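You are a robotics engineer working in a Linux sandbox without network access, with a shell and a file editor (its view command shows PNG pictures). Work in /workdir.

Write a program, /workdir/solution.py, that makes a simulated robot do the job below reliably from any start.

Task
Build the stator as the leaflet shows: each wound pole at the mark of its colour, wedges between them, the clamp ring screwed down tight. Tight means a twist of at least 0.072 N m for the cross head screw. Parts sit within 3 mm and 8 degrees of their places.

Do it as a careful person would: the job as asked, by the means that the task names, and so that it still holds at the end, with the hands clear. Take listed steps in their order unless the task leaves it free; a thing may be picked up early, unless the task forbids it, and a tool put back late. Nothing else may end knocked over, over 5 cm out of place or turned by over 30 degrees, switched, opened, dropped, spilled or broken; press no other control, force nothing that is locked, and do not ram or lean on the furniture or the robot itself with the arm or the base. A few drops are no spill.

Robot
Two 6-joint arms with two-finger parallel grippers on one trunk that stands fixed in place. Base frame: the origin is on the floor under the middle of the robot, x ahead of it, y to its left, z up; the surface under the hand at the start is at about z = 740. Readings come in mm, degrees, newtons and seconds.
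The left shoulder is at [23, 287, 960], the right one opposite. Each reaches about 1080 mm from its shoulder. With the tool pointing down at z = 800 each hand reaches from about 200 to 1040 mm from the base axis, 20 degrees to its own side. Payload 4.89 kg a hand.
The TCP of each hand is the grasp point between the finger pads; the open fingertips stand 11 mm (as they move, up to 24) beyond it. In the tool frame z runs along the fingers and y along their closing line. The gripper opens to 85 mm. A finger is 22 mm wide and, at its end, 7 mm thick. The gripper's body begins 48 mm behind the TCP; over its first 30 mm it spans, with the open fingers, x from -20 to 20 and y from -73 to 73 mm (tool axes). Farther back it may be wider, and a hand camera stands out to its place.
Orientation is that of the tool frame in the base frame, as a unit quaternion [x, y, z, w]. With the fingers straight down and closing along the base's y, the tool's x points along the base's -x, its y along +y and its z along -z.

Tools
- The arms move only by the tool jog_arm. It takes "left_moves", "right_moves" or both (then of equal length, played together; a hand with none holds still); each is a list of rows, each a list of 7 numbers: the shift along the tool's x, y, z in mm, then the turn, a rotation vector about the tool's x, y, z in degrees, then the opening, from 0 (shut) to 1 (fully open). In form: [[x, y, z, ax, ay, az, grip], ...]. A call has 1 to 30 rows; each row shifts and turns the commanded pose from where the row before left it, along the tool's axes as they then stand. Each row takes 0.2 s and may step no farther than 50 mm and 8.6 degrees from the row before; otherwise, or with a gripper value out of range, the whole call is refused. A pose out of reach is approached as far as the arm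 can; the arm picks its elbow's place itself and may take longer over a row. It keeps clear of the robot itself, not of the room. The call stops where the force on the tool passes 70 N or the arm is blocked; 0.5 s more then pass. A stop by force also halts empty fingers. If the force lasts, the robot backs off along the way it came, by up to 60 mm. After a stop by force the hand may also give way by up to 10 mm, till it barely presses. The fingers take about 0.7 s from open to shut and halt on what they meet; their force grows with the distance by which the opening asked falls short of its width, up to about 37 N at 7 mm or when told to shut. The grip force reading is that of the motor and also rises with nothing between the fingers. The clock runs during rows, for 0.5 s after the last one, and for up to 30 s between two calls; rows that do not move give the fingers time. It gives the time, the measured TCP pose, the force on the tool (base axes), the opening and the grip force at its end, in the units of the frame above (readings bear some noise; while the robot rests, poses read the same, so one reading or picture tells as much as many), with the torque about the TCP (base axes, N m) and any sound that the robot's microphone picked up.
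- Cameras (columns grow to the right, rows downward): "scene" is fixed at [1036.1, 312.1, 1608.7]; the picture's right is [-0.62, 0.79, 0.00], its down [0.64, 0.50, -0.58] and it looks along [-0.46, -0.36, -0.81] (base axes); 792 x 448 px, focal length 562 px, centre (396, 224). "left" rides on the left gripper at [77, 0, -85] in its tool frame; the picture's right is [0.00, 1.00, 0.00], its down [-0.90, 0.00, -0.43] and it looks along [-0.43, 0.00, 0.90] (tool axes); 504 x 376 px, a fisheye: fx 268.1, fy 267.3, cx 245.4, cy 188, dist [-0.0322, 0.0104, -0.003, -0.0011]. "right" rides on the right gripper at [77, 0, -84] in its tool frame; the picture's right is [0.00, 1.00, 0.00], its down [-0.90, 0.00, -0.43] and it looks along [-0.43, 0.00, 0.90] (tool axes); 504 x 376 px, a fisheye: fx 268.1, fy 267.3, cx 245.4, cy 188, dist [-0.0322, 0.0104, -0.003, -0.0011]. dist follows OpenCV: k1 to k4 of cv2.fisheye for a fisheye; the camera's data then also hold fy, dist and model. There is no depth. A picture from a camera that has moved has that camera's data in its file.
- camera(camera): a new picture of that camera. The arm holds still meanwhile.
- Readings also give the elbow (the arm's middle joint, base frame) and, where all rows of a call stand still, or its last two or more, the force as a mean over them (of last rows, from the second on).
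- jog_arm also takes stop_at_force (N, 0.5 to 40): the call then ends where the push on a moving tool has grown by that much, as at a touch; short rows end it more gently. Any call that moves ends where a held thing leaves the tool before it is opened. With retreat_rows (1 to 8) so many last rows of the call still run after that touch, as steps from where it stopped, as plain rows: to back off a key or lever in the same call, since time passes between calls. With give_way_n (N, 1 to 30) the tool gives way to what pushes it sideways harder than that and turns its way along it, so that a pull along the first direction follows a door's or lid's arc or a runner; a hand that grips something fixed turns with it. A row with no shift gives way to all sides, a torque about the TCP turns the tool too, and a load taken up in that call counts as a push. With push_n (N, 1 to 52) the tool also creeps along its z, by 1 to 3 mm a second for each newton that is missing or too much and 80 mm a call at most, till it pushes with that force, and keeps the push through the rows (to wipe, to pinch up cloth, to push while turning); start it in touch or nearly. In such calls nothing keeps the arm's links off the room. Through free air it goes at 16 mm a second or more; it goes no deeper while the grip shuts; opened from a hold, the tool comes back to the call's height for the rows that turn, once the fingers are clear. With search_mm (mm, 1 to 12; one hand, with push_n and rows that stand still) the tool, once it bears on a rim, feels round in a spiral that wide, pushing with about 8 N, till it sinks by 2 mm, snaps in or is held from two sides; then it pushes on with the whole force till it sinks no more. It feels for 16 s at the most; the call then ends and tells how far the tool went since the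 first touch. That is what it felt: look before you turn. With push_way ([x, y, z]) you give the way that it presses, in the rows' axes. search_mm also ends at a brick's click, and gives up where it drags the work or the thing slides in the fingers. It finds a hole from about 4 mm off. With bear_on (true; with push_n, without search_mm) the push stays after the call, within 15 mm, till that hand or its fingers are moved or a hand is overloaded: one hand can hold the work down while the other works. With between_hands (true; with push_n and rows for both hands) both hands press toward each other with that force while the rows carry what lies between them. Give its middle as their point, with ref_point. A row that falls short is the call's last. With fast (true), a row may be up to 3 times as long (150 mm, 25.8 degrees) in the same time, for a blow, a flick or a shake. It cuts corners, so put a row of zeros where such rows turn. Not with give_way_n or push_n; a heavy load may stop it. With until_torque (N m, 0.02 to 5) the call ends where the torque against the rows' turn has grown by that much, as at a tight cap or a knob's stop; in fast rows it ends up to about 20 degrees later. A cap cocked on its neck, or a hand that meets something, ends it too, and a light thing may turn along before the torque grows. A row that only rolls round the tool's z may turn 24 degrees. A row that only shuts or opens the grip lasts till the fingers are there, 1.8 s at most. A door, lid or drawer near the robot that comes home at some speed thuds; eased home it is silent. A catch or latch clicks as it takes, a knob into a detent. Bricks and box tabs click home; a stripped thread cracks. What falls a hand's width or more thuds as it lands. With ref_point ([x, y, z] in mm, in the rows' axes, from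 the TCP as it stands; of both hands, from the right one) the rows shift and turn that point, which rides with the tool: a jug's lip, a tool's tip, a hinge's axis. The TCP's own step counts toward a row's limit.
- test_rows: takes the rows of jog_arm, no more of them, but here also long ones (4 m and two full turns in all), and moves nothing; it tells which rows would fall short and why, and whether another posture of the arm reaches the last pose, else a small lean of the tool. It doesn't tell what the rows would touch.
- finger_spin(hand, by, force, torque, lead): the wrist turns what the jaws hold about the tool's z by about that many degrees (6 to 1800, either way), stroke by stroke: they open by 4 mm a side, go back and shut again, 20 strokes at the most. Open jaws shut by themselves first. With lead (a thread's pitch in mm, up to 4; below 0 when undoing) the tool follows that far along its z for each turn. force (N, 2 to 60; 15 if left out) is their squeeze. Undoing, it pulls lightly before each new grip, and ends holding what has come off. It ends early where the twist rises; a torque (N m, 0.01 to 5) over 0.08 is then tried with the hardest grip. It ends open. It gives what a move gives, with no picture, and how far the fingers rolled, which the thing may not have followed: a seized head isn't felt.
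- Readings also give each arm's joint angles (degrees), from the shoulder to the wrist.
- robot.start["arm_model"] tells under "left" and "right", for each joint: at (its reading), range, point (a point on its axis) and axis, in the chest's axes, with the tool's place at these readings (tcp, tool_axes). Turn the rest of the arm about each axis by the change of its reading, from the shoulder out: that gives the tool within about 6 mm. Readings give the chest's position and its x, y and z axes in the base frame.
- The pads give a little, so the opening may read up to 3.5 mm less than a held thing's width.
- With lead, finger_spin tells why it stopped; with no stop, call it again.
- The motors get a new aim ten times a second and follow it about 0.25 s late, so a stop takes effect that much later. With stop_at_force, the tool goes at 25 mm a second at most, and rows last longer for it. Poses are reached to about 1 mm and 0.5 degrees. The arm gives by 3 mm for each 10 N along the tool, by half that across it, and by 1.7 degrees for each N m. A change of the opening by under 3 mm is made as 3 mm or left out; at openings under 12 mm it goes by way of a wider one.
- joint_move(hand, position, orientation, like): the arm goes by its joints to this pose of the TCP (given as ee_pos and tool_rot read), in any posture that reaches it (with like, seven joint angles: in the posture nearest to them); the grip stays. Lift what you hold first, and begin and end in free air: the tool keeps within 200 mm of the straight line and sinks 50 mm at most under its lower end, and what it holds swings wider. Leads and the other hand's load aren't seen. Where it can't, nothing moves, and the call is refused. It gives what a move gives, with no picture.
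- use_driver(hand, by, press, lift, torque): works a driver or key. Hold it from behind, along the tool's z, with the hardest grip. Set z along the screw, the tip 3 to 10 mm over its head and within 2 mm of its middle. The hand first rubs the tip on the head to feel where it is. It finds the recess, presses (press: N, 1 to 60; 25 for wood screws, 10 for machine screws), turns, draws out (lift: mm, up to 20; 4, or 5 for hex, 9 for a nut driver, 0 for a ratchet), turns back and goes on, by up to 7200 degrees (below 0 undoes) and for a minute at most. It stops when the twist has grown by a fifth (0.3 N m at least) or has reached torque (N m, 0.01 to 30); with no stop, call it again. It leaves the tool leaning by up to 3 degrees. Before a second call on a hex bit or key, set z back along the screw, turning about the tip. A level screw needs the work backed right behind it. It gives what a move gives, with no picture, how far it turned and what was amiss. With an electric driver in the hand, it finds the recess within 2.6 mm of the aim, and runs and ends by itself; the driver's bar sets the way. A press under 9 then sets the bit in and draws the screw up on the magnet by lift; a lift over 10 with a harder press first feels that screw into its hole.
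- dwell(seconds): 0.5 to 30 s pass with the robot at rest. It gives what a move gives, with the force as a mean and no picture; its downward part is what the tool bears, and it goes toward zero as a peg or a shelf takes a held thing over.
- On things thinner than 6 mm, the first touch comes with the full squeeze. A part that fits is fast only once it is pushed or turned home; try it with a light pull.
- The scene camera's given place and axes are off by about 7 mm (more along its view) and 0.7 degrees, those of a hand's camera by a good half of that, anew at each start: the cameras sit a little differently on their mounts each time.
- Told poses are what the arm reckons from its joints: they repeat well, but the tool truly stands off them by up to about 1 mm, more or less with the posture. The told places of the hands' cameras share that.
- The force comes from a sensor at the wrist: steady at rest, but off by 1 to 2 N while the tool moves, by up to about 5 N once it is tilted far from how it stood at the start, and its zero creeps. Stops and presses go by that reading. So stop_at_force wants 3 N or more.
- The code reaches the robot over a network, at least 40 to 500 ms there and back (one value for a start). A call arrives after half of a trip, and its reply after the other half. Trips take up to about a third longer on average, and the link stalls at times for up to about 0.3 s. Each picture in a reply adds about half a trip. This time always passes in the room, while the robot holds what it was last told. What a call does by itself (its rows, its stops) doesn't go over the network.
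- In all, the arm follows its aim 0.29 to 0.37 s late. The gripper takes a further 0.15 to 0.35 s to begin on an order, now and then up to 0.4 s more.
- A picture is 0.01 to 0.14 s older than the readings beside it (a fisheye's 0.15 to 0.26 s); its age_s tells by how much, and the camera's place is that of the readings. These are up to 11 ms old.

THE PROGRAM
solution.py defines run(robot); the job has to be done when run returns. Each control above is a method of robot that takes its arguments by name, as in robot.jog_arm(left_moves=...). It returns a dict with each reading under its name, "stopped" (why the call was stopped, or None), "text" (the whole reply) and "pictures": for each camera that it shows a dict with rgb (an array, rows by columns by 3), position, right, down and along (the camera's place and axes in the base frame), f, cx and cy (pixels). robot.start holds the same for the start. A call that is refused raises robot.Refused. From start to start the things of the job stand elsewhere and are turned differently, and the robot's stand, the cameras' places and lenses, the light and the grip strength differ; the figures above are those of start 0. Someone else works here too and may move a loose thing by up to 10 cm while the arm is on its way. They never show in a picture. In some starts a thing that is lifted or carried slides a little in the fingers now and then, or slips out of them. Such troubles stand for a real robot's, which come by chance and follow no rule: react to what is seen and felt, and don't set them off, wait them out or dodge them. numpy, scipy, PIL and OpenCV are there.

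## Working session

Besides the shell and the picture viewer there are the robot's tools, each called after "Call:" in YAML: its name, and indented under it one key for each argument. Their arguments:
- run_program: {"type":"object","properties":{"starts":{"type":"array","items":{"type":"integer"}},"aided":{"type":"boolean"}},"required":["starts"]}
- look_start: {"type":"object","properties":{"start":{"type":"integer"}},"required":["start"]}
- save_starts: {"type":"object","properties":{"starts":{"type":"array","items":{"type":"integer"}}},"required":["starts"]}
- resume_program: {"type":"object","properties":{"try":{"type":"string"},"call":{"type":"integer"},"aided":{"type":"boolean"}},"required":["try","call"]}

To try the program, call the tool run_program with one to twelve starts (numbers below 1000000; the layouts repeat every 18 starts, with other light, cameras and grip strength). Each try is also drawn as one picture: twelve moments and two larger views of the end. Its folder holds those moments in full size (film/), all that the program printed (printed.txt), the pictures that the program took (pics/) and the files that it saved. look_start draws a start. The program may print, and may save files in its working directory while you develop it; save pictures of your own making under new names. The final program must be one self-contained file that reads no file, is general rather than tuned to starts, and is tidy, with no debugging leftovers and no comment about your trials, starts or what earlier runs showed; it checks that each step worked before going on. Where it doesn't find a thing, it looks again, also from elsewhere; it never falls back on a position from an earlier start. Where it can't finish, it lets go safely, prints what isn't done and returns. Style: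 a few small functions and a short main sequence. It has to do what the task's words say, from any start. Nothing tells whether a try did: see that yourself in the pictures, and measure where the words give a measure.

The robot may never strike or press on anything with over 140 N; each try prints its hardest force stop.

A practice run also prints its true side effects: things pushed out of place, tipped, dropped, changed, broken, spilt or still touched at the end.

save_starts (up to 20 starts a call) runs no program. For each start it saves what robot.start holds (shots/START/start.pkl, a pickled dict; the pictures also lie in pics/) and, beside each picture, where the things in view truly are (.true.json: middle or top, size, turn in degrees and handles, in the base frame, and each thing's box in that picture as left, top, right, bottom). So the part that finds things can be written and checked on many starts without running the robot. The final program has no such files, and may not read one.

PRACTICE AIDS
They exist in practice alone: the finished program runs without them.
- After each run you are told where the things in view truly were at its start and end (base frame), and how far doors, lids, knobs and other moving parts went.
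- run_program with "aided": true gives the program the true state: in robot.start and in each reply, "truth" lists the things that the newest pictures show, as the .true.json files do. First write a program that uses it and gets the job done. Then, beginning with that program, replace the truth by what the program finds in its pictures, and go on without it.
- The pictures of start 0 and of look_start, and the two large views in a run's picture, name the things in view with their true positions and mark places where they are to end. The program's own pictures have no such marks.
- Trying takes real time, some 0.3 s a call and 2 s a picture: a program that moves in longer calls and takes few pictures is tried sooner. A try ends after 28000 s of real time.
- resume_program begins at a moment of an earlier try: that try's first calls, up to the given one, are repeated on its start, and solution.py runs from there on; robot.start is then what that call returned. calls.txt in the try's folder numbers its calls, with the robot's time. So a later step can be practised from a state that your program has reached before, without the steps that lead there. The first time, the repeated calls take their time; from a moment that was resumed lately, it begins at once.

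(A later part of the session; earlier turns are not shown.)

```bash
cd /workdir/dev/src; cat 50_* 60_*
```

```text
# ------------------------------------------------------------------ the parts

# the tool's pose on a part before the fingers shut and after, when they have turned it square
Grasp = namedtuple("Grasp", "before after width cost")


def pinches(spots, lowest, width, half_length, cost=0.0, tilts=(0, 15, 30, 45)):
    """Grasps at (point, yaw) spots, with the pads' lowest corner at a height in the part's frame.

    A tilt that puts the camera over a narrow part hides its sides, and so costs more.
    """
    grasps = []
    for (point, yaw), tilt, sign in product(spots, tilts, (1, -1)):
        if tilt or sign > 0:
            lead = sign * min(11, half_length + 1) * (1 - tilt / 60) if tilt else 11
            T = moved(pointing(yaw, sign * tilt), np.r_[point[:2], lowest] - polar(lead, yaw))
            T = T @ pose((-11 * sign, 0, -finger_length(width)))
            grasps.append(Grasp(T, T, width, cost + tilt + (40 if sign < 0 and half_length < 10 else 0)))
    return grasps


def pinches_lying(shape, rest, height, lowest):
    """Grasps from above on a part that lies: across it at a height on its axis, and end to end."""
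    points = apply(rest, shape.points)
    middle, (length, width, _) = (points.min(0) + points.max(0)) / 2, np.ptp(points, axis=0)
    across = (apply(rest, height * UP)[0], middle[1])
    grasps = pinches([(across, yaw) for yaw in (0, 180)], lowest, width, length / 3, 60)
    grasps += pinches([(middle, yaw) for yaw in (90, 270)], lowest, length, width / 3, 75)
    return [grasp._replace(before=inv(rest) @ grasp.before, after=inv(rest) @ grasp.after) for grasp in grasps]


def round_about(step, radius=0.0, first=0):
    return [(polar(radius, a), a + quarter) for a in range(first, first + 360, step) for quarter in (90, 270)[:1 + (radius > 0)]]


@dataclass(frozen=True)
class Descent:
    """Heights over a thing's place as it is put there."""
    entry: float  # where the hand stops to look
    bite: float  # where the thing may first meet something
    caught: float  # below which it is guided, and falls home if let go
    drop: float = 0.0  # where it is let go
    feels: int = 0  # at how many ledges the arm may feel round for the way in


@dataclass(eq=False)
class Kind:
    """A kind of thing: how it is found, held and put in."""
    name: str
    shape: Shape
    signs: list = ()  # colour, height, inner and outer radius of what marks it from above
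    strays: list = ()  # and once it has fallen, where those would fail
    count: int = 1
    faint: float = 0.0  # the least rating of a sighting from afar
    sure: float = 0.0  # the least rating of a sighting from close by
    turn: float = 0.0  # how far its yaw must be searched
    stands: float = 0.0  # its height over the table where it waits
    margin: float = 4.0  # how wide a berth the hand gives it
    grasps: list = ()
    play: float = 16.0  # how much wider than it the fingers open to take it
    slack: float = 8.0  # and to let it go
    descent: Descent = None  # into its seat
    tops: list = ()  # points on its top, to press it home by
    rests: list = ()  # how it may lie once it has fallen over
    slides: tuple = ((0, 0, 7, 0, 5, 0), (4, 0, 7, 0, 5, 0))  # how it may slide and turn between the pads


def pole_kind(colour):
    shape, tilts = pole_shape(colour), (0, 15, 30, 45, 55)
    square = pinches(round_about(180), 46, 12, 8, 0, tilts) + pinches(round_about(180, first=90), 46, 15, 6, 12, tilts)
    askew = [grasp._replace(before=pose(yaw=angle) @ grasp.after, cost=grasp.cost + 40 + abs(angle))
             for grasp in square if grasp.cost >= 30 for angle in (10, -10, 20, -20, 30, -30)]
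    rests = [shape.lying(roll) for roll in (0, 40, -40, 90, -90, 127, -127, 180)]
    grasps = square + askew + [grasp for rest in rests for grasp in pinches_lying(shape, rest, 23.5, 4)]
    signs = [(colour, 50, 0, 10), (colour, 25, 0, 16), ("no " + colour, 40, 34, 44), ("wood", 10, 34, 44)]
    return Kind(colour + " pole", shape, signs, count=2, faint=0.2, sure=0.36, turn=180, grasps=grasps,
                descent=Descent(70, 40, 18, feels=2), tops=[(0, 0, 57)], rests=rests)


def wedge_kind():
    shape, signs = wedge_shape(), [("green", 55, 0, 6), ("green", 35, 0, 6)]
    rests = [shape.lying(roll) for roll in (0, 120, -120)]
    grasps = pinches(round_about(180), 43, 14, 8) + [grasp for rest in rests for grasp in pinches_lying(shape, rest, 35, 2)]
    return Kind("wedge", shape, signs, [("green", 8, 0, 14)], count=6, faint=0.33, sure=0.42, turn=180, stands=4,
                grasps=grasps, play=12, slack=5, descent=Descent(70, 52, 26, 17), tops=[(2, 0, 55)], rests=rests)


def screw_kind():
    shape, signs = screw_shape(), [("steel", 18, 0, 4), ("all pine", 9, 8, 14), ("pine", 9, 20, 30)]
    rest, strays = shape.lying(0, 80), [("grey", 6, 0, 5), ("all wood", 2, 12, 20), ("all wood", 2, 20, 28), ("no grey", 2, 14, 24)]
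    grasps = pinches(round_about(30), 13.7, 8.5, 4, tilts=(0, 15, 23, 30)) + pinches_lying(shape, rest, 15.3, 2)
    return Kind("screw", shape, signs, strays, count=3, faint=0.2, sure=0.25, stands=4, grasps=grasps, play=12, slack=6,
                descent=Descent(34, 14, 4), tops=[(0, 0, 18)], rests=[rest], slides=())


def driver_kind():
    """The driver is held aslant to work with it, and squarely only to turn it where it lies."""
    shape = driver_shape()
    holds = [moved(pointing(yaw, 43), 170 * UP) for yaw in range(0, 360, 10)]
    holds += [moved(pointing(0, 90), 155 * UP) @ pose(yaw=yaw) for yaw in (0, 180)]
    signs = [("red", 200, 0, 12), ("pine", 55, 8, 16), ("red", 105, 0, 8)]
    strays = [("red", 14, 0, 8), ("no red", 14, 24, 32), ("dark", 14, 16, 44)]
    return Kind("driver", shape, signs, strays, faint=0.25, sure=0.3, stands=6, margin=14, play=28, slack=28,
                grasps=[Grasp(backed(T, 12), backed(T, 12), 32, 0) for T in holds], descent=Descent(85, 55, 12),
                rests=[shape.lying(0)], slides=[(6, 0, 12, 1, 10, 0)])


JIG = Kind("jig", jig_shape(), [("grey", RIM, 52, 66)] + [(colour, 8, 72, 92) for colour in POLE_ANGLES], sure=0.45)
LEAFLET = Kind("leaflet", leaflet_shape(), margin=16)
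POLES = {colour: pole_kind(colour) for colour in POLE_ANGLES}
DISC = Kind("disc", disc_shape(), [("grey", 2, 24, 44), ("grey", 2, 44, 48), ("wood", 2, 54, 64)], faint=0.52, sure=0.5,
            grasps=pinches(round_about(30), 5, 40.6, 10, tilts=(0, 10, 20, 30)), slack=9, descent=Descent(58, 46, 10),
            tops=[polar(18.6, a, 18) for a in range(0, 360, 30)])
RING = Kind("clamp ring", ring_shape(), [("grey", 10, 55, 65), ("wood", 5, 0, 44), ("wood", 5, 72, 82)], faint=0.5, sure=0.5,
            turn=60, grasps=pinches(round_about(120, 59.5, 90), 3, 13.5, 10, tilts=(0, 10, 20)),
            descent=Descent(40, 24, 17.5, 15), tops=[polar(65, a, 10) for a in (90, 210, 330)])
WEDGE, SCREW, DRIVER = wedge_kind(), screw_kind(), driver_kind()
DRIVER_MARKS, FALLEN_SCREW = driver_marks(), screw_shape(bare=True)
STAND = Kind("driver's stand", stand_shape(), sure=0.28)
PARTS = (DISC, *POLES.values(), WEDGE, RING, SCREW)
SET_DOWN = Descent(30, 16, 4)  # onto the table or into a holder


@dataclass(eq=False)
class Thing:
    kind: Kind
    pose: np.ndarray

    @property
    def lies(self):
        return self.pose[2, 2] < 0.9

    @property
    def fell(self):
        """Whether it lies, or stands on the table rather than in its holder."""
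        return self.lies or self.pose[2, 3] < TABLE + self.kind.stands - 2

    @property
    def middle(self):
        return self.kind.shape.middle(self.pose)


def steps():
    """The leaflet's steps: each a kind of part and its seats in the jig, with a seat's like poses."""
    def seat(radius, angle, height, turn=360):
        return [pose(polar(radius, angle, height), angle + yaw) for yaw in range(0, 360, turn)]

    yield DISC, [seat(0, 0, 8, 30)]
    for colour, angles in POLE_ANGLES.items():
        yield POLES[colour], [seat(41.1, a, 10) for a in angles]
    yield WEDGE, [seat(44, a, 10) for a in range(30, 360, 60)]
    yield RING, [seat(0, 0, RIM, 120)]
    yield SCREW, [seat(LUG_RADIUS, a, 45, 30) for a in LUG_ANGLES]


# ------------------------------------------------------------------ the bench

def best_views(shape, T, views, count=2):
    """The nearest views that show most of a thing."""
    points = apply(T, shape.edges[::4, :3])
    shown = [(view.shows(points).mean(), view) for view in views]
    most = max(share for share, _ in shown)
    views = [view for share, view in shown if share >= 0.75 * most]
    return sorted(views, key=lambda view: norm(place(view.camera) - place(T)))[:count]


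def locate(guess, views, span):
    """The pose and rating of a thing near a guess; on the table, where it does not plainly stand, it may lie."""
    kind, spot = guess.kind, np.r_[guess.middle[:2], TABLE]
    shape = FALLEN_SCREW if kind is SCREW and guess.fell else kind.shape
    T, score = fit(shape, pose(spot) if guess.lies else guess.pose, views, (span, span, 0, 0, 0, kind.turn))
    fits, span = [(T, score - 0.08 * guess.lies)], min(20, shape.edges[:, 2].max() * 0.6)
    for rest in kind.rests if guess.fell or score < 0.42 and not kind.stands else ():
        T, score = fit(shape, moved(rest, spot), views, (span, span, 0, 0, 0, 180))
        fits.append((T, score - 0.08))
    return max(fits, key=lambda result: result[1])


class Bench:
    """The arms, and what is known of the things before them."""

    def __init__(self, robot):
        self.arms = [Arm(robot, "left"), Arm(robot, "right")]
        self.jig, self.driver, self.stand, self.chart = None, None, None, None
        self.fixed, self.loose = [], []
        self.blanks = []  # places where a close look found nothing
        self.surveys, self.tight = 0, 0  # how often the table was looked over, and how many screws are tight

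    def relief(self, but=None):
        """What stands in a hand's way; the holders are low, and count only for a thing that lies."""
        holders = [Thing(Kind("holders", self.chart.holders()), np.eye(4))] if but and but.lies else []
        return Relief([thing for thing in self.fixed + self.loose + holders if thing is not but])

    def park(self, arm):
        goal = moved(pointing(0), (350, -400 * arm.side, 1150))
        if norm(place(arm.pose) - place(goal)) > 20:
            arm.travel(goal, self.relief())

    def call(self, arm):
        """Gets the other arm out of this one's way."""
        for other in self.arms:
            if other is not arm and gap(place(other.pose), other.base) > 320:
                self.park(other)

    def survey(self):
        """Pictures of the whole table from above, each time from somewhat other places."""
        views, (dx, dy) = [], ((0, 0), (-50, 70), (20, -70))[self.surveys % 3]
        self.surveys += 1
        for arm in self.arms:
            if self.jig is not None:
                self.call(arm)
            arm.fingers(0)
            for x, tilt in ((850, 15), (700, 0), (480, 0)):
                goal = moved(pointing(0, tilt), (x + dx, -(170 + dy) * arm.side, 1080))
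                if arm.reaches(goal):
                    arm.travel(goal, self.relief())
                    views.append(arm.look())
            self.park(arm)
        return views

    def sightings(self, kind, chart, astray=False):
        """The things of a kind that a chart shows round the jig, the likeliest first."""
        searches, found, things = [(kind.signs, kind.stands, 0)], [], []
        if astray and kind.strays:
            searches.append((kind.strays, 0, 0.1))
        for signs, height, doubt in searches:
            for point in chart.peaks(signs, kind.count + 3, 16 if kind is SCREW else 26, self.jig):
                thing = Thing(kind, pose(point + height * UP))
                thing.pose, score = locate(thing, best_views(kind.shape, thing.pose, chart.views), 10)
                blanks = sum(gap(thing.middle, blank) < 15 for blank in self.blanks)
                if score > kind.faint:
                    found.append((doubt + 0.1 * blanks + gap(point, place(self.jig)) / 4000 - score, thing))
        for _, thing in sorted(found, key=lambda entry: entry[0]):
            if all(gap(thing.middle, other.middle) > 15 for other in things):
                things.append(thing)
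        return things

    def take_stock(self, views, astray=None):
        """Finds all that is not yet built in; things of the kind that is astray are also sought where they fell."""
        self.chart, self.loose = Chart(views), []
        for kind in PARTS:
            missing = kind.count - sum(thing.kind is kind for thing in self.fixed)
            self.loose += self.sightings(kind, self.chart, kind is astray)[:missing] if missing else []
        for driver in self.sightings(DRIVER, self.chart, DRIVER is astray)[:1]:
            self.driver.pose = driver.pose

    def find_fixtures(self, views):
        """Finds the jig, the driver and the leaflet, which stands behind the jig; tells whether it did."""
        chart = Chart(views)
        fits = [fit(JIG.shape, pose(point), best_views(JIG.shape, pose(point), views, 1), (20, 20, 0, 0, 0, 180))
                for point in chart.peaks(JIG.signs, 2, 80)]
        jig, score = max(fits, key=lambda result: result[1], default=(None, 0))
        if score < JIG.sure:
            return False
        self.jig = calibrate(views, jig)
        drivers = self.sightings(DRIVER, chart)
        if not drivers:
            return False
        leaflet = self.jig @ pose((0, -220, 0))
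        near = best_views(LEAFLET.shape, leaflet, views, 3)
        for spans, grain in (((150, 150, 0, 0, 0, 20), 5), ((20, 20, 0, 0, 0, 4), 1)):
            leaflet = fit(LEAFLET.shape, leaflet, near, spans, grain=grain)[0]
        self.driver, self.stand = drivers[0], Thing(STAND, pose(np.r_[place(drivers[0].pose)[:2], TABLE]))
        self.fixed = [Thing(JIG, self.jig), Thing(LEAFLET, leaflet), self.driver, self.stand]
        return True

    def views_round(self, arm, centre):
        """Pictures of a point with the hand turned three ways."""
        self.call(arm)
        relief, outward, views = self.relief(), np.degrees(np.arctan2(*(centre - arm.base)[1::-1])), []
        for roll in (-110, 0, 110):
            goals = [pose(centre, outward, -tilt) @ pointing(roll + more) @ pose((-35, 0, -120))
                     for tilt in (0, 10, 20, 30) for more in (0, 25, -25)]
            goals = [T for T in goals if arm.reaches(T, 5) and arm.clearance(T, relief, 0) > 30]
            if goals:
                arm.travel(goals[0], relief)
                views.append(arm.look())
        return views

    def explore(self):
        views = self.survey()
        while not self.find_fixtures(views):
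            if self.surveys == 3:
                raise Failure("the jig or the driver was not found")
            views = self.survey()
        for arm in self.arms:
            views += self.views_round(arm, apply(self.jig, RIM * UP))
        self.jig = self.fixed[0].pose = calibrate(views, self.jig)
        self.take_stock(views)


def calibrate(views, jig):
    """Works out how the cameras sit on the hands from their views of the jig; gives the jig's pose."""
    arms = sorted({view.arm for view in views}, key=lambda arm: arm.name)
    marks = JIG.shape.edges[::6, :3]
    for spans in ((12, 12, 12, 0, 0, 0), (3, 3, 3, 0, 0, 2)):
        sights = []
        for view in views:
            shown = view.shows(apply(jig, marks))
            T, score = fit(JIG.shape, jig, [view], spans) if shown.mean() > 0.7 else (None, 0)
            if score > JIG.sure:
                sights.append((view, marks[shown], view.pixels(marks[shown], T)))

        def errors(x):
            for arm, mount in zip(arms, x[3:].reshape(-1, 6)):
                arm.mount = nudges(mount)
            T = nudged(jig, (x[0], x[1], 0, 0, 0, x[2]))
            misses = [(view.pixels(points, T) - pixels).ravel() / 3 for view, points, pixels in sights]
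            return np.concatenate(misses + [x[3:] / np.tile([4, 4, 6, 0.4, 0.4, 0.4], len(arms))])

        x = least_squares(errors, np.zeros(3 + 6 * len(arms)), loss="soft_l1").x
        errors(x)
        jig = nudged(jig, (x[0], x[1], 0, 0, 0, x[2]))
    return jig


Plan = namedtuple("Plan", "arm grasp goal")


def plans(bench, thing, goals, descent, relief):
    """The ways to take a thing to one of the goals with one grasp, the best first."""
    kind, options = thing.kind, []
    takes = thing.pose @ [grasp.before for grasp in kind.grasps]
    puts = np.array(goals)[None] @ np.array([grasp.after for grasp in kind.grasps])[:, None]
    for arm in bench.arms:
        fits = arm.reaches(takes, 3) & arm.reaches(moved(takes, 25 * UP), 3)
        fits = fits[:, None] & arm.reaches(puts, 3) & arm.reaches(moved(puts, descent.entry * UP), 3)
        now, take, put = (arm.posture(T)[0] for T in (arm.pose, takes, puts))
        turning = abs(take[:, 5] - now[5])[:, None] + abs(put[..., 5] - take[:, None, 5])
        costs = np.array([grasp.cost for grasp in kind.grasps])[:, None] + turning / 40 + (
            put[..., 1] + take[:, None, 1]) / 100 + 3 * (now[2] > 1100)
        options += [(costs[g, s], Plan(arm, kind.grasps[g], goals[s])) for g, s in zip(*np.nonzero(fits))]
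    blocked = set()
    for _, plan in sorted(options, key=lambda option: option[0]):
        put, key = moved(plan.goal @ plan.grasp.after, descent.drop * UP), (plan.arm, id(plan.grasp))
        if key in blocked or not can_take(plan, thing, relief):
            blocked.add(key)
        elif plan.arm.clearance(put, relief, plan.grasp.width + kind.slack) > -0.5:
            yield plan


def can_take(plan, thing, relief):
    take, opening = thing.pose @ plan.grasp.before, plan.grasp.width + thing.kind.play
    return plan.arm.reaches(take) and all(
        plan.arm.clearance(backed(take, distance), relief, opening) > 0.5 for distance in (0, 25, 50))


def free_spots(bench, thing, rest):
    """Bare places on the table between the jig and the things round it, the nearest to the robot first."""
    others = np.vstack([apply(t.pose, t.kind.shape.points) for t in bench.fixed + bench.loose if t is not thing])
    room = norm(apply(rest, thing.kind.shape.points)[:, :2], axis=1).max() + 35
    spots = [apply(bench.jig, polar(radius, a)) for radius in range(140, 300, 30) for a in range(0, 360, 15)]
    spots = [spot for spot in spots if gap(others, spot).min() > room and bench.chart.is_bare(spot, room - 10)]
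    return sorted(spots, key=lambda spot: min(gap(spot, arm.base) for arm in bench.arms))


def turns(spot, rest=np.eye(4)):
    return [pose(np.r_[spot[:2], TABLE], yaw) @ rest for yaw in range(0, 360, 30)]


def detour(bench, thing, relief, suits, rest=np.eye(4)):
    """A plan that sets the thing down on the table, in a pose that suits what is to follow."""
    for spot in free_spots(bench, thing, rest)[:12]:
        stops = [T for T in turns(spot, rest) if suits(Thing(thing.kind, T))]
        for plan in plans(bench, thing, stops, SET_DOWN, relief) if stops else ():
            return plan
    return None


def choose_plan(bench, thing, seats):
    """A plan that takes the thing to a seat, or else stands it or turns it on the table so that one will."""
    relief = bench.relief(but=thing)

    def to_seat(thing, most):
        plan = next(plans(bench, thing, seats, thing.kind.descent, relief), None)
        return plan if plan and plan.grasp.cost <= most else None

    def to_stand(thing):
        return next(plans(bench, thing, turns(place(thing.pose)), SET_DOWN, relief), None)

    plan = to_seat(thing, 32) or detour(bench, thing, relief, lambda stop: to_seat(stop, 20)) or to_seat(thing, np.inf)
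    if plan is None and thing.lies:
        rest = moved(thing.pose, -np.r_[thing.middle[:2], TABLE])
        return detour(bench, thing, relief, to_stand, rest)
    return plan


def next_move(bench, kind, seats):
    """A part of this kind that a hand can take, or else a neighbour in its way, and how to plan for it."""
    wanted = [thing for thing in bench.loose if thing.kind is kind]
    if not wanted:
        raise Failure(f"a {kind.name} was not found")
    for thing in wanted:
        if choose_plan(bench, thing, seats):
            return thing, lambda: choose_plan(bench, thing, seats)
    spot = wanted[0].middle
    for thing in sorted(bench.loose, key=lambda other: gap(place(other.pose), spot)):
        def aside():
            return detour(bench, thing, bench.relief(but=thing), lambda stop: gap(place(stop.pose), spot) > 130)

        if thing.kind not in (kind, WEDGE, SCREW) and gap(place(thing.pose), spot) < 120 and aside():
            return thing, aside
    raise Failure(f"no hand can take the {kind.name} where it is needed")
```

```bash
cd /workdir/dev/src; cat 70_* 80_* 90_*
```

```text
# ------------------------------------------------------------------ putting parts in

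def approach(bench, thing, choose):
    """Brings a hand before the thing and finds its exact pose; gives the plan chosen from there."""
    kind, viewer, views = thing.kind, None, []
    for _ in range(4):
        plan = choose()
        if plan is None:
            raise Failure(f"no hand can take the {kind.name} where it is needed")
        arm, before = plan.arm, backed(thing.pose @ plan.grasp.before, 50)
        way = step_between(arm.pose, before)
        if arm is viewer and norm(way[:3]) < 20 and norm(way[3:]) < 20:
            return plan
        bench.call(arm)
        if thing.fell and not views:
            views = bench.views_round(arm, thing.middle)
        arm.fingers(plan.grasp.width + kind.play)
        arm.travel(before, bench.relief())
        viewer = arm
        T, score = locate(thing, views + [arm.look()], 15)
        if score < kind.sure:
            bench.blanks.append(thing.middle)
            raise Failure(f"the {kind.name} is not where it was")
        thing.pose = T
    return plan


def take(thing, plan):
    """Grips the thing and lifts it clear of where it stood."""
    arm, grasp, goal = plan.arm, plan.grasp, thing.pose @ plan.grasp.before
    arm.fingers(grasp.width + thing.kind.play)
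    arm.line(backed(goal, 25))
    if not arm.line(goal, 3, stop_at_force=5):
        arm.settle(goal)
        if apply(goal, hand_points(round(grasp.width)))[:, 2].min() < TABLE + 2.5:
            arm.lower(4, 1)
        arm.fingers(0)
        if max(grasp.width - 5, 0.7 * grasp.width) < arm.width < grasp.width + 3:
            arm.thing, arm.held = thing, nudges(step_between(arm.pose, goal) * (1, 0, 1, 0, 1, 0)) @ inv(grasp.after)
            thing.pose = goal @ inv(grasp.after)
            arm.line(moved(arm.pose, (80 if thing.kind is DRIVER else 25) * UP), 10)
            return
    arm.fingers(grasp.width + thing.kind.play)
    arm.line(backed(goal, 50))
    raise Failure(f"the fingers did not get round the {thing.kind.name}")


def see_held(arm):
    """Looks how the thing sits in the fingers; gives the view."""
    view, expected, kind = arm.look(), arm.pose @ arm.held, arm.thing.kind
    closing = np.degrees(np.arctan2(-arm.pose[0, 1], arm.pose[1, 1]))
    pads = pose(apply(arm.pose, (0, 0, finger_length(arm.width) - 6)), closing)
    if kind is DRIVER:
        shape, near, lead = DRIVER_MARKS, (1, 0.5, 1, 3, 1, 0), 0.005
    else:
        shape, near, lead = kind.shape, (1.5, 1.5, 0, 0, 0, 0), 0.04
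    T, best = fit(shape, expected, [view], near, pads)
    centred = nudged(expected, step_between(pads, T @ inv(expected) @ pads) * (0, 1, 0, 1, 0, 0), pads)
    for spans in kind.slides:
        slid, score = fit(shape, centred, [view], spans, pads)
        if score > best + lead:
            T, best = slid, score
    arm.held = inv(arm.pose) @ T
    return view


def seeming_shift(bench, view):
    """How far off the jig stands by this hand's reckoning; the ring, once it is on, stands for it."""
    mark = next((thing for thing in bench.fixed if thing.kind is RING), bench.fixed[0])
    T, score = fit(mark.kind.shape, mark.pose, [view], (2.5, 2.5, 0, 0, 0, 0))
    shift = place(T) - place(mark.pose)
    return shift if score > 0.42 and norm(shift) < 3.5 else np.zeros(3)


def set_in(bench, arm, goal, descent):
    """Lowers the held thing into its place, trying round about where it catches, and lets go."""
    kind = arm.thing.kind
    arm.travel(moved(goal, descent.entry * UP) @ inv(arm.held), bench.relief(but=arm.thing))
    for offset in [0 * UP] * 2 + [polar(radius, a) for radius in (1.5, 3) for a in (0, 180, 120, 300, 240, 60)]:
        view = see_held(arm)
        shift = seeming_shift(bench, view) if gap(place(goal), place(bench.jig)) < 90 else 0
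        put = moved(goal, offset + shift) @ inv(arm.held)
        arm.line(moved(put, (descent.bite + 4) * UP))
        arm.settle(moved(put, (descent.bite + 4) * UP))
        arm.lower(descent.bite + 4 - (descent.drop or -3))
        for _ in range(descent.feels):
            if arm.pose[2, 3] - put[2, 3] > descent.caught:
                arm.feel_down()
        if arm.pose[2, 3] - put[2, 3] <= descent.caught:
            arm.thing.pose = goal
            return release(arm)
        arm.line(moved(arm.pose, (put[2, 3] + descent.entry - arm.pose[2, 3]) * UP), 10)
    raise Failure(f"the {kind.name} does not go in")


def release(arm):
    arm.fingers(arm.width + arm.thing.kind.slack)
    arm.line(moved(arm.pose, 25 * UP))
    arm.line(backed(arm.pose, 25))


def put_back(bench, arm):
    thing = arm.thing
    set_in(bench, arm, thing.pose, DRIVER.descent if thing.kind is DRIVER and not thing.lies else SET_DOWN)


def press_home(arm, thing):
    """Feels for the thing's top with the shut fingers, and presses it down if it stands too high."""
    arm.fingers(0)
    hand = apply(arm.pose, hand_points(0))
    tip = hand[hand[:, 2] < hand[:, 2].min() + 1].mean(0)
    on_top = moved(arm.pose, min(apply(thing.pose, thing.kind.tops) - tip, key=norm))
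    arm.line(moved(on_top, 22 * UP))
    for force in (4, 12, 25):
        arm.lower(arm.pose[2, 3] - on_top[2, 3] + 6, force=force)
        height = arm.pose[2, 3] - on_top[2, 3]
        if height < 2.5:
            break
    arm.line(moved(on_top, 30 * UP))
    if abs(height) > 3:
        raise Failure(f"the {thing.kind.name} does not sit in its place")


def bring(bench, seats, kind):
    """Takes a part to one of the seats, which is then struck off, or to a better place on the table."""
    thing, choose = next_move(bench, kind, sum(seats, []))
    plan = approach(bench, thing, choose)
    others = [seat for seat in seats if all(T is not plan.goal for T in seat)]
    take(thing, plan)
    if len(others) == len(seats):
        return set_in(bench, plan.arm, plan.goal, SET_DOWN)
    set_in(bench, plan.arm, plan.goal, kind.descent)
    press_home(plan.arm, thing)
    seats[:] = others
    bench.loose.remove(thing)
    bench.fixed.append(thing)


def persist(bench, kind, step, done):
    """Repeats a step with things of a kind till all is done; after a failure it looks over the table anew."""
    for _ in range(4 * kind.count + 16):
        try:
            step()
        except Failure as failure:
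            print(f"Looking again: {failure}.")
            for arm in bench.arms:
                if arm.thing:
                    put_back(bench, arm)
            bench.take_stock(bench.survey(), kind)
        if done():
            return
    raise Failure("too many tries failed")


def install(bench, kind, seats):
    """Fills all the seats with parts of a kind; each seat is a list of like poses in the jig."""
    seats = [[bench.jig @ T for T in seat] for seat in seats]
    persist(bench, kind, lambda: bring(bench, seats, kind), lambda: not seats)


# ------------------------------------------------------------------ screwing

HEAD, EAR = 63.0, 53.0  # heights in the jig: a loose screw's head and the ring's ears
FREE_RUN = 1950  # how far a screw turns at least before it comes down on the ring
GRIP = DRIVER.grasps[0].after
Stroke = namedtuple("Stroke", "axis first turn")


@dataclass
class Screw:
    head: np.ndarray
    turned: float = 0.0
    holds: int = 0  # how many strokes in a row it has withstood


def driver_at(tip, axis, heading):
    return moved(axis @ pose(yaw=heading), tip)


def best_stroke(arm, head, relief):
    """The lean, first heading and turn of the longest stroke that the arm can make on a screw."""
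    outward = np.degrees(np.arctan2(*(head - arm.base)[1::-1]))
    headings, strokes = np.arange(-200, 201, 5), []
    for lean in (0, 2, 4, 6, 8):
        axis = pose(yaw=outward, pitch=-lean)
        tools = [driver_at(head - 5 * UP, axis, heading) @ GRIP for heading in headings]
        free = [arm.reaches(T, 2) and arm.reaches(moved(T, 20 * UP), -3) and arm.clearance(T, relief, 32) > 5 for T in tools]
        for turn in (195, 105):
            firsts = [headings[k] for k in range(turn // 5, len(free)) if all(free[k - turn // 5:k + 1])]
            if firsts:
                strokes.append((turn - 20 * lean, Stroke(axis, firsts[len(firsts) // 2], turn)))
    return max(strokes, key=lambda pair: pair[0], default=(0, None))[1]


def driver_plan(bench, heads):
    """The nearest arm that reaches all the screws with the driver, and how it takes the driver."""
    driver, relief = bench.driver, bench.relief(but=bench.driver)
    for arm in sorted(bench.arms, key=lambda arm: gap(arm.base, place(driver.pose))):
        takes = [plan for plan in (Plan(arm, grasp, driver.pose) for grasp in DRIVER.grasps)
                 if can_take(plan, driver, relief) and arm.reaches(moved(driver.pose @ plan.grasp.before, 90 * UP), 3)]
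        if takes and all(best_stroke(arm, head, relief) for head in heads):
            return min(takes, key=lambda plan: np.abs(arm.posture(driver.pose @ plan.grasp.before)[0][4:]).sum())
    return None


def tip_of(arm):
    return place(arm.pose @ arm.held)


def set_tip(arm, head, stroke):
    """Lowers the driver onto a screw's head; tells whether it stands on it."""
    over = head + 3 * UP
    arm.line(driver_at(over, stroke.axis, stroke.first) @ inv(arm.held))
    for _ in range(4):
        if gap(over, tip_of(arm)) > 0.6:
            arm.line(moved(arm.pose, over - tip_of(arm)))
    return arm.lower(tip_of(arm)[2] - TABLE - EAR + 4, 1.0, 3) and tip_of(arm)[2] > TABLE + EAR + 0.5


def turn_screw(arm, head, stroke, careful):
    """One stroke, which also rights the driver in the fingers; tells whether the screw held against it."""
    count, tip = int(np.ceil(stroke.turn / 8.15)), np.r_[head[:2], tip_of(arm)[2]]
    grip = apply(inv(arm.held), (0, 0, 6))
    askew = step_between(arm.held, inv(GRIP))[3:] * (1, 1, 0)
    helds = [arm.held @ pose(grip) @ nudges(np.r_[0, 0, 0, askew * k / count]) @ pose(-grip) for k in range(count + 1)]
    twists, size = [arm.read("torque")[2]], 2 if careful else count
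    for first in range(0, count, size):
        tip[2], last = tip_of(arm)[2], min(first + size, count)
        poses = [driver_at(tip, stroke.axis, stroke.first - stroke.turn * k / count) @ inv(helds[k]) for k in range(first + 1, last + 1)]
        stopped = arm.play(poses, push_n=10, push_way=(-arm.held[:3, 2]).tolist(), until_torque=0.5)
        arm.held = helds[last]
        twists.append(arm.read("torque")[2])
        if stopped or careful and twists[-1] - min(twists[-3:]) > 0.25:
            arm.line(arm.pose @ arm.held @ pose(yaw=8) @ inv(arm.held))
            return True
    return False


def swing_back(arm, head, stroke):
    """Lifts the tip off the screw and turns back to where a stroke begins."""
    arm.line(moved(arm.pose, (head[2] + 16 - tip_of(arm)[2]) * UP))
    axis_x = (inv(stroke.axis) @ arm.pose @ arm.held)[:2, 0]
    behind = (stroke.first - np.degrees(np.arctan2(*axis_x[::-1])) + 60) % 360 - 60
    headings = stroke.first - np.linspace(behind, 0, int(abs(behind) / 8) + 2)[1:]
    arm.play([driver_at(head + 12 * UP, stroke.axis, heading) @ inv(arm.held) for heading in headings])


def sits_well(arm):
    """Whether the driver's handle still lies near the middle of the pads."""
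    across, _, height = apply(inv(arm.held), (0, 0, 6))
    return abs(across) < 10 and 160 < height < 186


def drive_screw(bench, arm, screw):
    """Turns a screw, stroke by stroke, till it has twice held against the driver or that needs a new grip."""
    relief, misses = bench.relief(but=arm.thing), 0
    stroke = best_stroke(arm, screw.head, relief)
    arm.travel(driver_at(screw.head + 16 * UP, stroke.axis, stroke.first) @ inv(arm.held), relief)
    head = screw.head + seeming_shift(bench, see_held(arm))
    while screw.holds < 2 and sits_well(arm):
        if screw.turned > 3 * FREE_RUN or misses > 4:
            raise Failure("a screw does not get tight")
        if set_tip(arm, head, stroke):
            held = turn_screw(arm, head, stroke, screw.holds or screw.turned + stroke.turn > FREE_RUN)
            screw.holds, screw.turned, misses = screw.holds + 1 if held else 0, screw.turned + stroke.turn - 15, 0
        else:
            misses += 1
        swing_back(arm, head, stroke)
        see_held(arm)


def pick_up_driver(bench):
    """Puts the fallen driver into its stand, or turns it on the table so that a hand can."""
    driver, relief = bench.driver, bench.relief(but=bench.driver)
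    seats = turns(place(bench.stand.pose), pose(DRIVER.stands * UP))

    def to_stand(thing):
        return next(plans(bench, thing, seats, DRIVER.descent, relief), None)

    plan = approach(bench, driver, lambda: to_stand(driver) or detour(bench, driver, relief, to_stand, DRIVER.rests[0]))
    take(driver, plan)
    driver.pose = plan.goal
    put_back(bench, plan.arm)


def find_stand(bench, view):
    """Finds the stand by itself, as the driver may lean in it."""
    guess = pose(np.r_[place(bench.driver.pose)[:2], TABLE])
    T, score = fit(STAND.shape, guess, [view], (15, 15, 0, 0, 0, 0))
    if bench.driver.lies or score < STAND.sure:
        raise Failure("the driver is not in its stand")
    bench.stand.pose = T


def use_driver(bench, screws):
    """Takes the driver from its stand, works on the screws while it sits well, and puts it back."""
    driver = bench.driver
    if driver.lies:
        return pick_up_driver(bench)
    plan = approach(bench, driver, lambda: driver_plan(bench, [screw.head for screw in screws]))
    arm = plan.arm
    find_stand(bench, arm.look())
    take(driver, plan)
    driver.pose[:2, 3] = place(bench.stand.pose)[:2]
    see_held(arm)
    if not sits_well(arm):
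        raise Failure("the driver sits badly in the fingers")
    while screws and sits_well(arm):
        drive_screw(bench, arm, screws[0])
        if screws[0].holds == 2:
            bench.tight += 1
            screws.pop(0)
    put_back(bench, arm)


def tighten_screws(bench):
    screws = [Screw(apply(bench.jig, polar(LUG_RADIUS, a, HEAD))) for a in LUG_ANGLES]
    persist(bench, DRIVER, lambda: use_driver(bench, screws), lambda: not screws and not bench.driver.lies)


# ------------------------------------------------------------------ the job

def undone(bench):
    """What is still to be done, in words."""
    missing = [(kind.count - sum(thing.kind is kind for thing in bench.fixed), kind.name) for kind in PARTS]
    jobs = [f"{name} ({count} to put in)" for count, name in missing if count]
    if bench.tight < SCREW.count:
        jobs.append(f"screw ({SCREW.count - bench.tight} to tighten)")
    return ", ".join(jobs) or "putting the driver back"


def retire(bench, arm):
    """Sets down whatever the hand still holds, and draws the arm back."""
    try:
        if arm.thing:
            arm.lower(arm.pose[2, 3] - TABLE)
            release(arm)
        bench.park(arm)
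    except Failure as failure:
        print(f"The {arm.name} arm stays where it is: {failure}.")


def run(robot):
    bench = Bench(robot)
    try:
        bench.explore()
        for kind, seats in steps():
            install(bench, kind, seats)
        tighten_screws(bench)
        print("The stator is built and its screws are tight.")
    except Failure as failure:
        print(f"Stopped, as {failure}. Not done: {undone(bench)}.")
    for arm in bench.arms:
        retire(bench, arm)
```

```bash
cd /workdir/dev; cat debug.py; cat sum.sh; cat /tmp/mk.sh; cat /tmp/e6.py; ls /tmp/*.py | head -80
```

```text
# ================================================================== DEBUG
import pickle as _pk, sys as _sys, os as _os, traceback as _tb
_D = dict(shots=0, calls=0, t=0, truth=None)
def _r(x, n=1): return np.round(np.asarray(x, float), n).tolist()
def _who(depth=2):
    f = _sys._getframe(depth); names = []
    while f and len(names) < 2:
        n = f.f_code.co_name
        if not n.startswith(('_', '<')) and n not in ('play', 'line'): names.append(n)
        f = f.f_back
    return '/'.join(names[::-1])
def _log(*a):
    with open('log.txt', 'a') as f: print(f"[{_D['calls']} {_D['t']:.0f}s]", *a, file=f)
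def _watch(r, n):
    arm = _D.get('arms', {}).get(n); T = pose(r[n + '_ee_pos']); T[:3, :3] = Rotation.from_quat(r[n + '_tool_rot']).as_matrix()
    if arm is None or arm.thing is None or not r.get('truth') or arm.opening: _D['held'] = None; return
    k = arm.thing.kind; L = [t for t in r['truth'] if k.name.split()[-1] in t['name'] and k.name.split()[0] in t['name']]
    h = _D.get('held'); c = apply(arm.held, (k.shape.points.min(0) + k.shape.points.max(0)) / 2) if h is None else h[0]
    if not L: return
    t = min(L, key=lambda t: norm(apply(inv(T), t['centre']) - c)); d = apply(inv(T), t['centre']) - c
    if h is None:
        if norm(d) < 25: _D['held'] = (c + d, t['tilt'])
    elif k is not DRIVER and (2.5 < norm(d) < 25 or r[n + '_gripper_width'] < 3):
        _log('SLID', k.name, _who(3), 'tool', _r(d), 'base', _r(T[:3, :3] @ d), 'tilt', h[1], '->', t['tilt'], 'at', t['centre'], 'w', r[n + '_gripper_width']); _D['held'] = (c + d, t['tilt'])
_ainit = Arm.__init__
def _ainit2(s, robot, name): _ainit(s, robot, name); _D.setdefault('arms', {})[name] = s
Arm.__init__ = _ainit2
_see = see_held
def see_held(arm):
    old = arm.held; v = _see(arm); d = step_between(old, arm.held)
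    if arm.thing.kind is DRIVER: _log('TIP', _r(place(arm.held)), 'axis', _r(step_between(inv(GRIP), arm.held)[3:5]), 'pad', _r(apply(inv(arm.held), (0, 0, 6))))
    elif abs(d[2]) > 2 or norm(d[3:]) > 2.5: _log('NOTE seen slid', arm.thing.kind.name, _r(d))
    return v
_turn = turn_screw
def turn_screw(arm, head, stroke, careful):
    a = tip_of(arm); r = _turn(arm, head, stroke, careful)
    t = min([t for t in _D['truth'] or [] if 'screw' in t['name']], key=lambda t: gap(t['centre'], head), default=None)
    _log('STROKE', 'tip', _r(a - head), '->', _r(tip_of(arm) - head), 'held' if r else '', t and gap(t['centre'], head) < 9 and (t['yaw'], t['foot_top_z'], _r(np.array(t['centre'][:2]) - head[:2])))
    return r
class _Robot:
    def __init__(s, robot): s.robot = robot; s.start = robot.start; s.Refused = robot.Refused
    def __getattr__(s, name):
        def call(**kw):
            r = getattr(s.robot, name)(**kw); _D['calls'] += 1; _D['t'] = r.get('time', _D['t'])
            if r.get('truth'): _D['truth'] = r['truth']
            if name != 'camera':
                n = 'left' if 'left_moves' in kw else 'right'; rows = kw.get(n + '_moves', [])
                opts = {k: v for k, v in kw.items() if k in ('push_n', 'search_mm', 'stop_at_force', 'until_torque')}
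                extra = {k: v for k, v in r.items() if not k.startswith(('left', 'right', 'chest', 'text', 'time', 'truth', 'pictures', 'stopped', 'arm_model', 'stops so'))}
                with open('moves.pk', 'ab') as f: _pk.dump(dict(who=_who(), name=name, kw=kw, call=_D['calls'], r={k: v for k, v in r.items() if k not in ('pictures', 'arm_model')}), f)
                _watch(r, n)
                _log('  mv', _who(), n[0], len(rows), opts or '', r[n + '_ee_pos'], 'F', r[n + '_contact_force'], 'Mz', r[n + '_torque'][2], 'w', r[n + '_gripper_width'], (r['stopped'] or '')[:110], extra or '')
            else: _D['pic'] = r['pictures'][kw['camera']]
            return r
        return call
_look = Arm.look
def _look2(self):
    v = _look(self); v.n = _D['shots']; _D['shots'] += 1
    p = dict(_D['pic']); p.update(tag=_who(), hand=self.name, T=self.pose, width=self.width, truth=_D['truth'], mount=self.mount, n=v.n, call=_D['calls'])
    with open('shots.pk', 'ab') as f: _pk.dump(p, f)
    return v
Arm.look = _look2
_fit = fit
def _true_near(T, shape):
    c = apply(T, (shape.points.min(0) + shape.points.max(0)) / 2)
    L = [t for t in _D['truth'] or [] if norm(np.array(t['centre']) - c) < 22]
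    t = min(L, key=lambda t: norm(np.array(t['centre']) - c), default=None)
    return '' if t is None else f"| true {t['name'][:9]} d{_r(np.array(t['centre']) - c)} yaw {t['yaw']} tilt {t['tilt']} z {t['foot_top_z']}"
def fit(shape, T, views, spans, pivot=None, grain=1.0):
    R, s = _fit(shape, T, views, spans, pivot, grain); who = _who()
    if 'calibrate' not in who:
        P = pose(place(T)) if pivot is None else pivot
        d = step_between(np.eye(4), inv(P) @ R @ inv(T) @ P); s0 = rating([v.scorer(shape, T) for v in views], T[None])[0]
        name = next((k.name for k in (*PARTS, JIG, DRIVER, LEAFLET, STAND) if k.shape is shape), 'driver' if shape is DRIVER_MARKS else 'fscrew' if shape is FALLEN_SCREW else '')
        if 'locate' not in who or s > 0.3 or spans[0] < 20: _log('FIT', who, name, 'pic', [v.n for v in views], f'{s0:.2f}->{s:.2f}', 'd', _r(d), 'at', _r(place(R)), round(float(np.degrees(np.arctan2(R[1, 0], R[0, 0])))), _true_near(R, shape) if 'sightings' not in who else '')
        if 'sightings' not in who:
          with open('fits.pk', 'ab') as f: _pk.dump(dict(who=who, name=name, pics=[v.n for v in views], T=T, R=R, s=s, s0=s0, spans=spans, pivot=pivot, edges=shape.edges, spots=shape.spots, boxes=shape.boxes, mount=views[0].arm.mount), f)
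    return R, s
_calibrate = calibrate
def calibrate(views, jig):
    jig = _calibrate(views, jig)
    _log('CAL', _r(place(jig)), _r(np.degrees(np.arctan2(jig[1, 0], jig[0, 0])), 2), {a.name: _r(step_between(np.eye(4), a.mount), 2) for a in {v.arm for v in views}})
    return jig
_choose = choose_plan
def choose_plan(bench, thing, seats):
    p = _choose(bench, thing, seats)
    _log('PLAN', thing.kind.name, _r(place(thing.pose), 0), p and (p.arm.name, p.grasp.cost, _r(place(p.goal), 0), _r(p.arm.posture(thing.pose @ p.grasp.before)[0], 0)))
    return p
_finit = Failure.__init__
def _finit2(s, *a): _finit(s, *a); _log('FAILURE', *a)
Failure.__init__ = _finit2
_KINDS = {k.name: k for k in (*PARTS, JIG, DRIVER, LEAFLET, STAND)}
def _checkpoint(bench, tag):
    st = dict(jig=bench.jig, fixed=[(t.kind.name, t.pose) for t in bench.fixed], loose=[(t.kind.name, t.pose) for t in bench.loose], layers={h: bench.chart.layer(h) for h in (0, 12)},
              arms=[(a.mount, a.opening) for a in bench.arms], surveys=bench.surveys, D={k: _D[k] for k in ('calls', 'shots')})
    _pk.dump(st, open(f"state{_D['calls']}.pkl", 'wb')); _log('STATE', tag)
_bring = bring
def bring(bench, seats, kind):
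    _checkpoint(bench, kind.name); return _bring(bench, seats, kind)
_press = press_home
def press_home(arm, thing):
    _press(arm, thing); c = thing.kind.shape.middle(thing.pose)
    t = min([t for t in _D['truth'] or [] if thing.kind.name.split()[-1] in t['name']], key=lambda t: norm(t['centre'] - c), default=None)
    _log('SEAT', thing.kind.name, t and norm(t['centre'] - c) < 20 and (_r(t['centre'] - c), t['tilt'], t['foot_top_z']))
_tighten = tighten_screws
def tighten_screws(bench):
    _checkpoint(bench, 'driver')
    if not _os.path.exists('/workdir/dev/NODRIVER'): return _tighten(bench)
_RESUME = None
if _RESUME:
    def _explore(bench):
        st = _pk.load(open(_RESUME, 'rb')); bench.jig = st['jig']; bench.surveys = st['surveys']; _D.update(st['D'])
        bench.fixed, bench.loose = ([Thing(_KINDS[n], T) for n, T in st[k]] for k in ('fixed', 'loose'))
        bench.driver = [t for t in bench.fixed if t.kind is DRIVER][0]; bench.chart = Chart([]); bench.chart.layers = {12: st['layers'][0], **st['layers']}
        if not any(t.kind is STAND for t in bench.fixed): bench.fixed.append(Thing(STAND, moved(bench.driver.pose, -6 * UP)))
        bench.stand = [t for t in bench.fixed if t.kind is STAND][0]
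        for a, (m, o) in zip(bench.arms, st['arms']): a.mount, a.opening = m, o
    Bench.explore = _explore
    _install = install
    def install(bench, kind, seats):
        seats = [s for s in seats if not any(t.kind is kind and norm(place(t.pose) - place(bench.jig @ s[0])) < 5 for t in bench.fixed)]
        if seats: _install(bench, kind, seats)
_run = run
def run(robot):
    try: _run(_Robot(robot))
    except Exception: _log(_tb.format_exc()); raise
    import resource; _log('END', resource.getrusage(0).ru_maxrss // 1024, 'MB')
#!/bin/bash
for d in /workdir/runs/$1*; do echo "== $(basename $d)"; grep -E 'SLID|FAILURE|END|Traceback|Error|NOTE' $d/log.txt | cut -c1-330; done
mk () 
{ 
    sed "s/SEED/$1/; s/TODO/$2/; s/= SPOTS/= $3/; s/if TIP/if $4/" /tmp/exp3.py > /tmp/exp3b.py
}
import sys,glob,re; sys.path.insert(0,'/workdir/dev')
import numpy as np,collections
res=collections.defaultdict(list)
for d in sorted(sum([glob.glob('/workdir/runs/'+p+'*') for p in sys.argv[1:]],[])):
    kind=None; seq=[]; goal=None
    for l in open(d+'/log.txt'):
        if 'STATE' in l: kind=l.split()[-1]; seq=[]
        m=re.search(r'PLAN .*\(\'(\w+)\', ([\d.]+), \[([\d., -]+)\]',l)
        if m: goal=np.array(eval(m.group(3))); cost=m.group(2)
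        m=re.search(r'mv (lower/jog|set_in/lower) . \d+ \{.*?\} \[([\d., -]+)\]',l)
        if m and seq is not None and 'w 0.0' not in l: seq.append(np.array(eval(m.group(2))))
        if ('release' in l or 'FAILURE' in l) and seq and kind!='driver':
            if goal is not None and goal[2]>745: res[kind].append((d[-11:],cost,seq,'FAIL' in l))
            seq=[]
for k,v in res.items():
    print(k,len(v),sorted(collections.Counter(len(s[2]) for s in v).items()))
    for d,c,s,f in v:
        if len(s)>2: print('   ',d,'cost',c,'FAIL' if f else '',' '.join(f'({x[0]-s[0][0]:.1f},{x[1]-s[0][1]:.1f},{x[2]:.0f})' for x in s))
/tmp/a1.py
/tmp/a10.py
/tmp/a11.py
/tmp/a12.py
/tmp/a13.py
/tmp/a14.py
/tmp/a15.py
/tmp/a2.py
/tmp/a3.py
/tmp/a4.py
/tmp/a5.py
/tmp/a6.py
/tmp/a7.py
/tmp/a8.py
/tmp/a9.py
/tmp/b1.py
/tmp/b10.py
/tmp/b11.py
/tmp/b12.py
/tmp/b2.py
/tmp/b3.py
/tmp/b4.py
/tmp/b5.py
/tmp/b6.py
/tmp/b7.py
/tmp/b8.py
/tmp/b9.py
/tmp/c1.py
/tmp/c2.py
/tmp/c3.py
/tmp/c4.py
/tmp/c5.py
/tmp/c6.py
/tmp/col.py
/tmp/d1.py
/tmp/d2.py
/tmp/e.py
/tmp/e0.py
/tmp/e1.py
/tmp/e2.py
/tmp/e3.py
/tmp/e4.py
/tmp/e5.py
/tmp/e6.py
/tmp/e7.py
/tmp/e8.py
/tmp/exp1.py
/tmp/exp2.py
/tmp/exp3.py
/tmp/exp3b.py
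/tmp/m.py
/tmp/o.py
/tmp/skip.py
/tmp/sol_lib.py
/tmp/t.py
/tmp/t1.py
/tmp/t2.py
/tmp/t3.py
/tmp/t4.py
/tmp/t5.py
/tmp/t5m.py
/tmp/t6.py
/tmp/t7.py
/tmp/w1.py
/tmp/w2.py
/tmp/w3.py
/tmp/w4.py
/tmp/w5.py
/tmp/w6.py
/tmp/w7.py
/tmp/w8.py
/tmp/w9.py
```

```bash
cd /workdir; grep -n -B6 "no clear way" runs/036_start1023/log.txt | cut -c1-220 | head -40; cat /tmp/exp3.py; cat dev/runs.py; cat /tmp/t4.py
```

```text
484-[446 840s]   mv travel/jog r 16  [625.9, -33.9, 865.6] F [0.4, 1.4, 0.0] Mz -0.01 w 20.8  
485-[448 844s]   mv travel/jog r 14  [642.8, 20.5, 865.3] F [0.5, 0.3, -0.5] Mz 0.0 w 20.8  
486-[449 844s]   mv travel/jog r 1  [643.8, 19.8, 865.4] F [0.3, 0.5, -0.3] Mz -0.01 w 20.8  
487-[451 848s]   mv travel/jog r 14  [585.7, 18.1, 865.3] F [0.8, 0.6, -0.2] Mz -0.02 w 20.8  
488-[452 849s]   mv travel/jog r 1  [585.8, 18.0, 865.4] F [1.0, 0.8, -0.1] Mz -0.02 w 20.8  
489-[454 850s]   mv fingers/jog r 1  [585.7, 18.1, 865.4] F [0.6, 0.8, -0.2] Mz -0.03 w 29.6  
490:[454 850s] FAILURE the right arm has no clear way
--
741-[623 1167s]   mv travel/jog r 17  [622.9, -32.9, 865.9] F [0.4, 0.9, -0.9] Mz -0.03 w 0.0  
742-[625 1170s]   mv travel/jog r 14  [639.3, 22.0, 865.4] F [0.0, 0.7, -0.1] Mz -0.03 w 0.0  
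743-[626 1171s]   mv travel/jog r 1  [640.9, 21.3, 865.8] F [-0.1, 0.9, -0.1] Mz -0.03 w 0.0  
744-[628 1175s]   mv travel/jog r 14  [582.2, 19.3, 865.5] F [0.5, 1.1, -0.3] Mz -0.04 w 0.0  
745-[629 1176s]   mv travel/jog r 1  [582.3, 19.3, 865.1] F [0.6, 1.1, -0.5] Mz -0.03 w 0.0  
746-[631 1178s]   mv fingers/jog r 1  [582.3, 19.3, 865.2] F [0.4, 1.1, -0.6] Mz -0.03 w 30.0  
747:[631 1178s] FAILURE the right arm has no clear way
--
921-[736 1373s]   mv travel/jog r 25  [624.9, -33.0, 865.6] F [0.8, 0.5, -0.5] Mz -0.03 w 0.0  
922-[738 1376s]   mv travel/jog r 14  [641.2, 20.7, 865.2] F [0.3, 1.1, 0.0] Mz -0.01 w 0.0  
923-[739 1377s]   mv travel/jog r 1  [641.1, 20.5, 866.1] F [0.1, 0.8, -0.4] Mz -0.01 w 0.0  
924-[741 1381s]   mv travel/jog r 14  [583.6, 19.2, 865.8] F [0.4, 1.8, -0.4] Mz -0.01 w 0.0  
925-[742 1382s]   mv travel/jog r 1  [583.3, 19.1, 865.4] F [0.2, 1.0, -0.8] Mz 0.0 w 0.0  
926-[744 1383s]   mv fingers/jog r 1  [583.5, 18.8, 865.4] F [0.3, 1.3, -0.2] Mz -0.01 w 30.0  
927:[744 1383s] FAILURE the right arm has no clear way
--
987-[763 1427s]   mv travel/jog r 2  [622.1, -35.0, 865.7] F [0.4, 1.4, -0.4] Mz 0.0 w 0.0  
988-[765 1431s]   mv travel/jog r 14  [639.0, 19.8, 866.1] F [0.7, 0.9, -0.3] Mz -0.01 w 0.0  
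989-[766 1432s]   mv travel/jog r 1  [638.9, 19.8, 864.9] F [0.4, 0.8, -0.5] Mz -0.01 w 0.0  
990-[768 1433s]   mv travel/jog r 1  [638.9, 19.8, 865.0] F [0.3, 0.9, -0.6] Mz -0.01 w 0.0  
991-[769 1436s]   mv travel/jog r 14  [582.9, 18.2, 865.7] F [0.7, 0.8, 0.1] Mz -0.03 w 0.0  
992-[771 1438s]   mv fingers/jog r 1  [583.0, 18.1, 865.6] F [0.7, 0.7, 0.0] Mz -0.03 w 30.0  
993:[771 1438s] FAILURE the right arm has no clear way

# drops chosen lifts on purpose, somewhere over the bare table on the way
_rng = np.random.default_rng(SEED)
_todo = dict(TODO); _SPOTS = SPOTS; _seen = []
_set = set_in
def set_in(bench, arm, goal, descent):
    thing = arm.thing; kind = thing.kind
    if descent is kind.descent and _todo.get(kind.name, 0) and not any(gap(place(thing.pose), s) < 150 and place(thing.pose)[2] < 742 for s in _seen):
        _todo[kind.name] -= 1
        spot = apply(bench.jig, _SPOTS[_rng.integers(len(_SPOTS))] + (0,)); _seen.append(spot)
        way = polar(1, _rng.uniform(0, 360)); h = _rng.uniform(55, 95); v = _rng.uniform(10, 35)
        at = moved(arm.pose, np.r_[spot[:2] - 1.5 * v * way[:2], TABLE + h] - place(arm.pose @ arm.held))
        if TIP: at = at @ pose(roll=_rng.choice([-1, 1]) * 0, pitch=_rng.choice([-1, 1]) * 14)
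        while not arm.reaches(at, 0): at = moved(at, 10 * unit((arm.base - place(at)) * (1, 1, 0)))
        arm.travel(at, bench.relief(but=thing))
        arm.thing = None; arm.opening = 30.0
        arm.line(moved(arm.pose, 3.9 * v * way), v)
        arm.play([arm.pose] * 5); arm.look()
        t = min([t for t in _D['truth'] if kind.name in t['name']], key=lambda t: gap(t['centre'], spot), default=None)
        _log('EXP drop', kind.name, _r(spot), t)
        raise Failure('dropped on purpose')
    return _set(bench, arm, goal, descent)
def tighten_screws(bench): pass
import pickle,glob
def stream(path):
    out=[]
    with open(path,'rb') as f:
        while True:
            try: out.append(pickle.load(f))
            except EOFError: return out
def rundir(n): return sorted(glob.glob(f'/workdir/runs/{n}*'))[0]
def shots(n): return {p['n']:p for p in stream(rundir(n)+'/shots.pk')}
def fits(n): return stream(rundir(n)+'/fits.pk')
def view(S,p,mount=None):
    import lib
    a=lib.FakeArm(); a.mount=p['mount'] if mount is None else mount; a.name=p['hand']
    return lib.views(S,[p],{p['hand']:a})[0]
import sys; sys.path.insert(0,'/workdir/dev')
from lib import *
S=load('60'); from sol_lib import *
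import pickle
for i in map(int,sys.argv[1:]):
    t=time.time(); b=Bench(FakeRobot()); V=bviews(S,b,survey(i)); ok=b.find_fixtures(V); t1=time.time(); b.take_stock(V)
    L=b.fixed[1].pose; tl=[x for x in truths(i) if 'leaflet' in x['name']]
    print(i,ok,'leaf',apply(L,(0,-96,0))[:2].round(),yawof(L),tl and (tl[0]['centre'][:2],tl[0]['yaw']),'drv',place(b.driver.pose).round(),[sum(x.kind is k for x in b.loose) for k in PARTS],'screws',[place(x.pose)[:2].round().tolist() for x in b.loose if x.kind is SCREW],round(t1-t),round(time.time()-t1),flush=True)
    pickle.dump(dict(jig=b.jig,leaf=L,drv=b.driver.pose,loose=[(x.kind.name,x.pose) for x in b.loose],grid=b.chart.layer(0),mounts=[a.mount for a in b.arms]),open(f'/tmp/world{i}.pkl','wb'))
```

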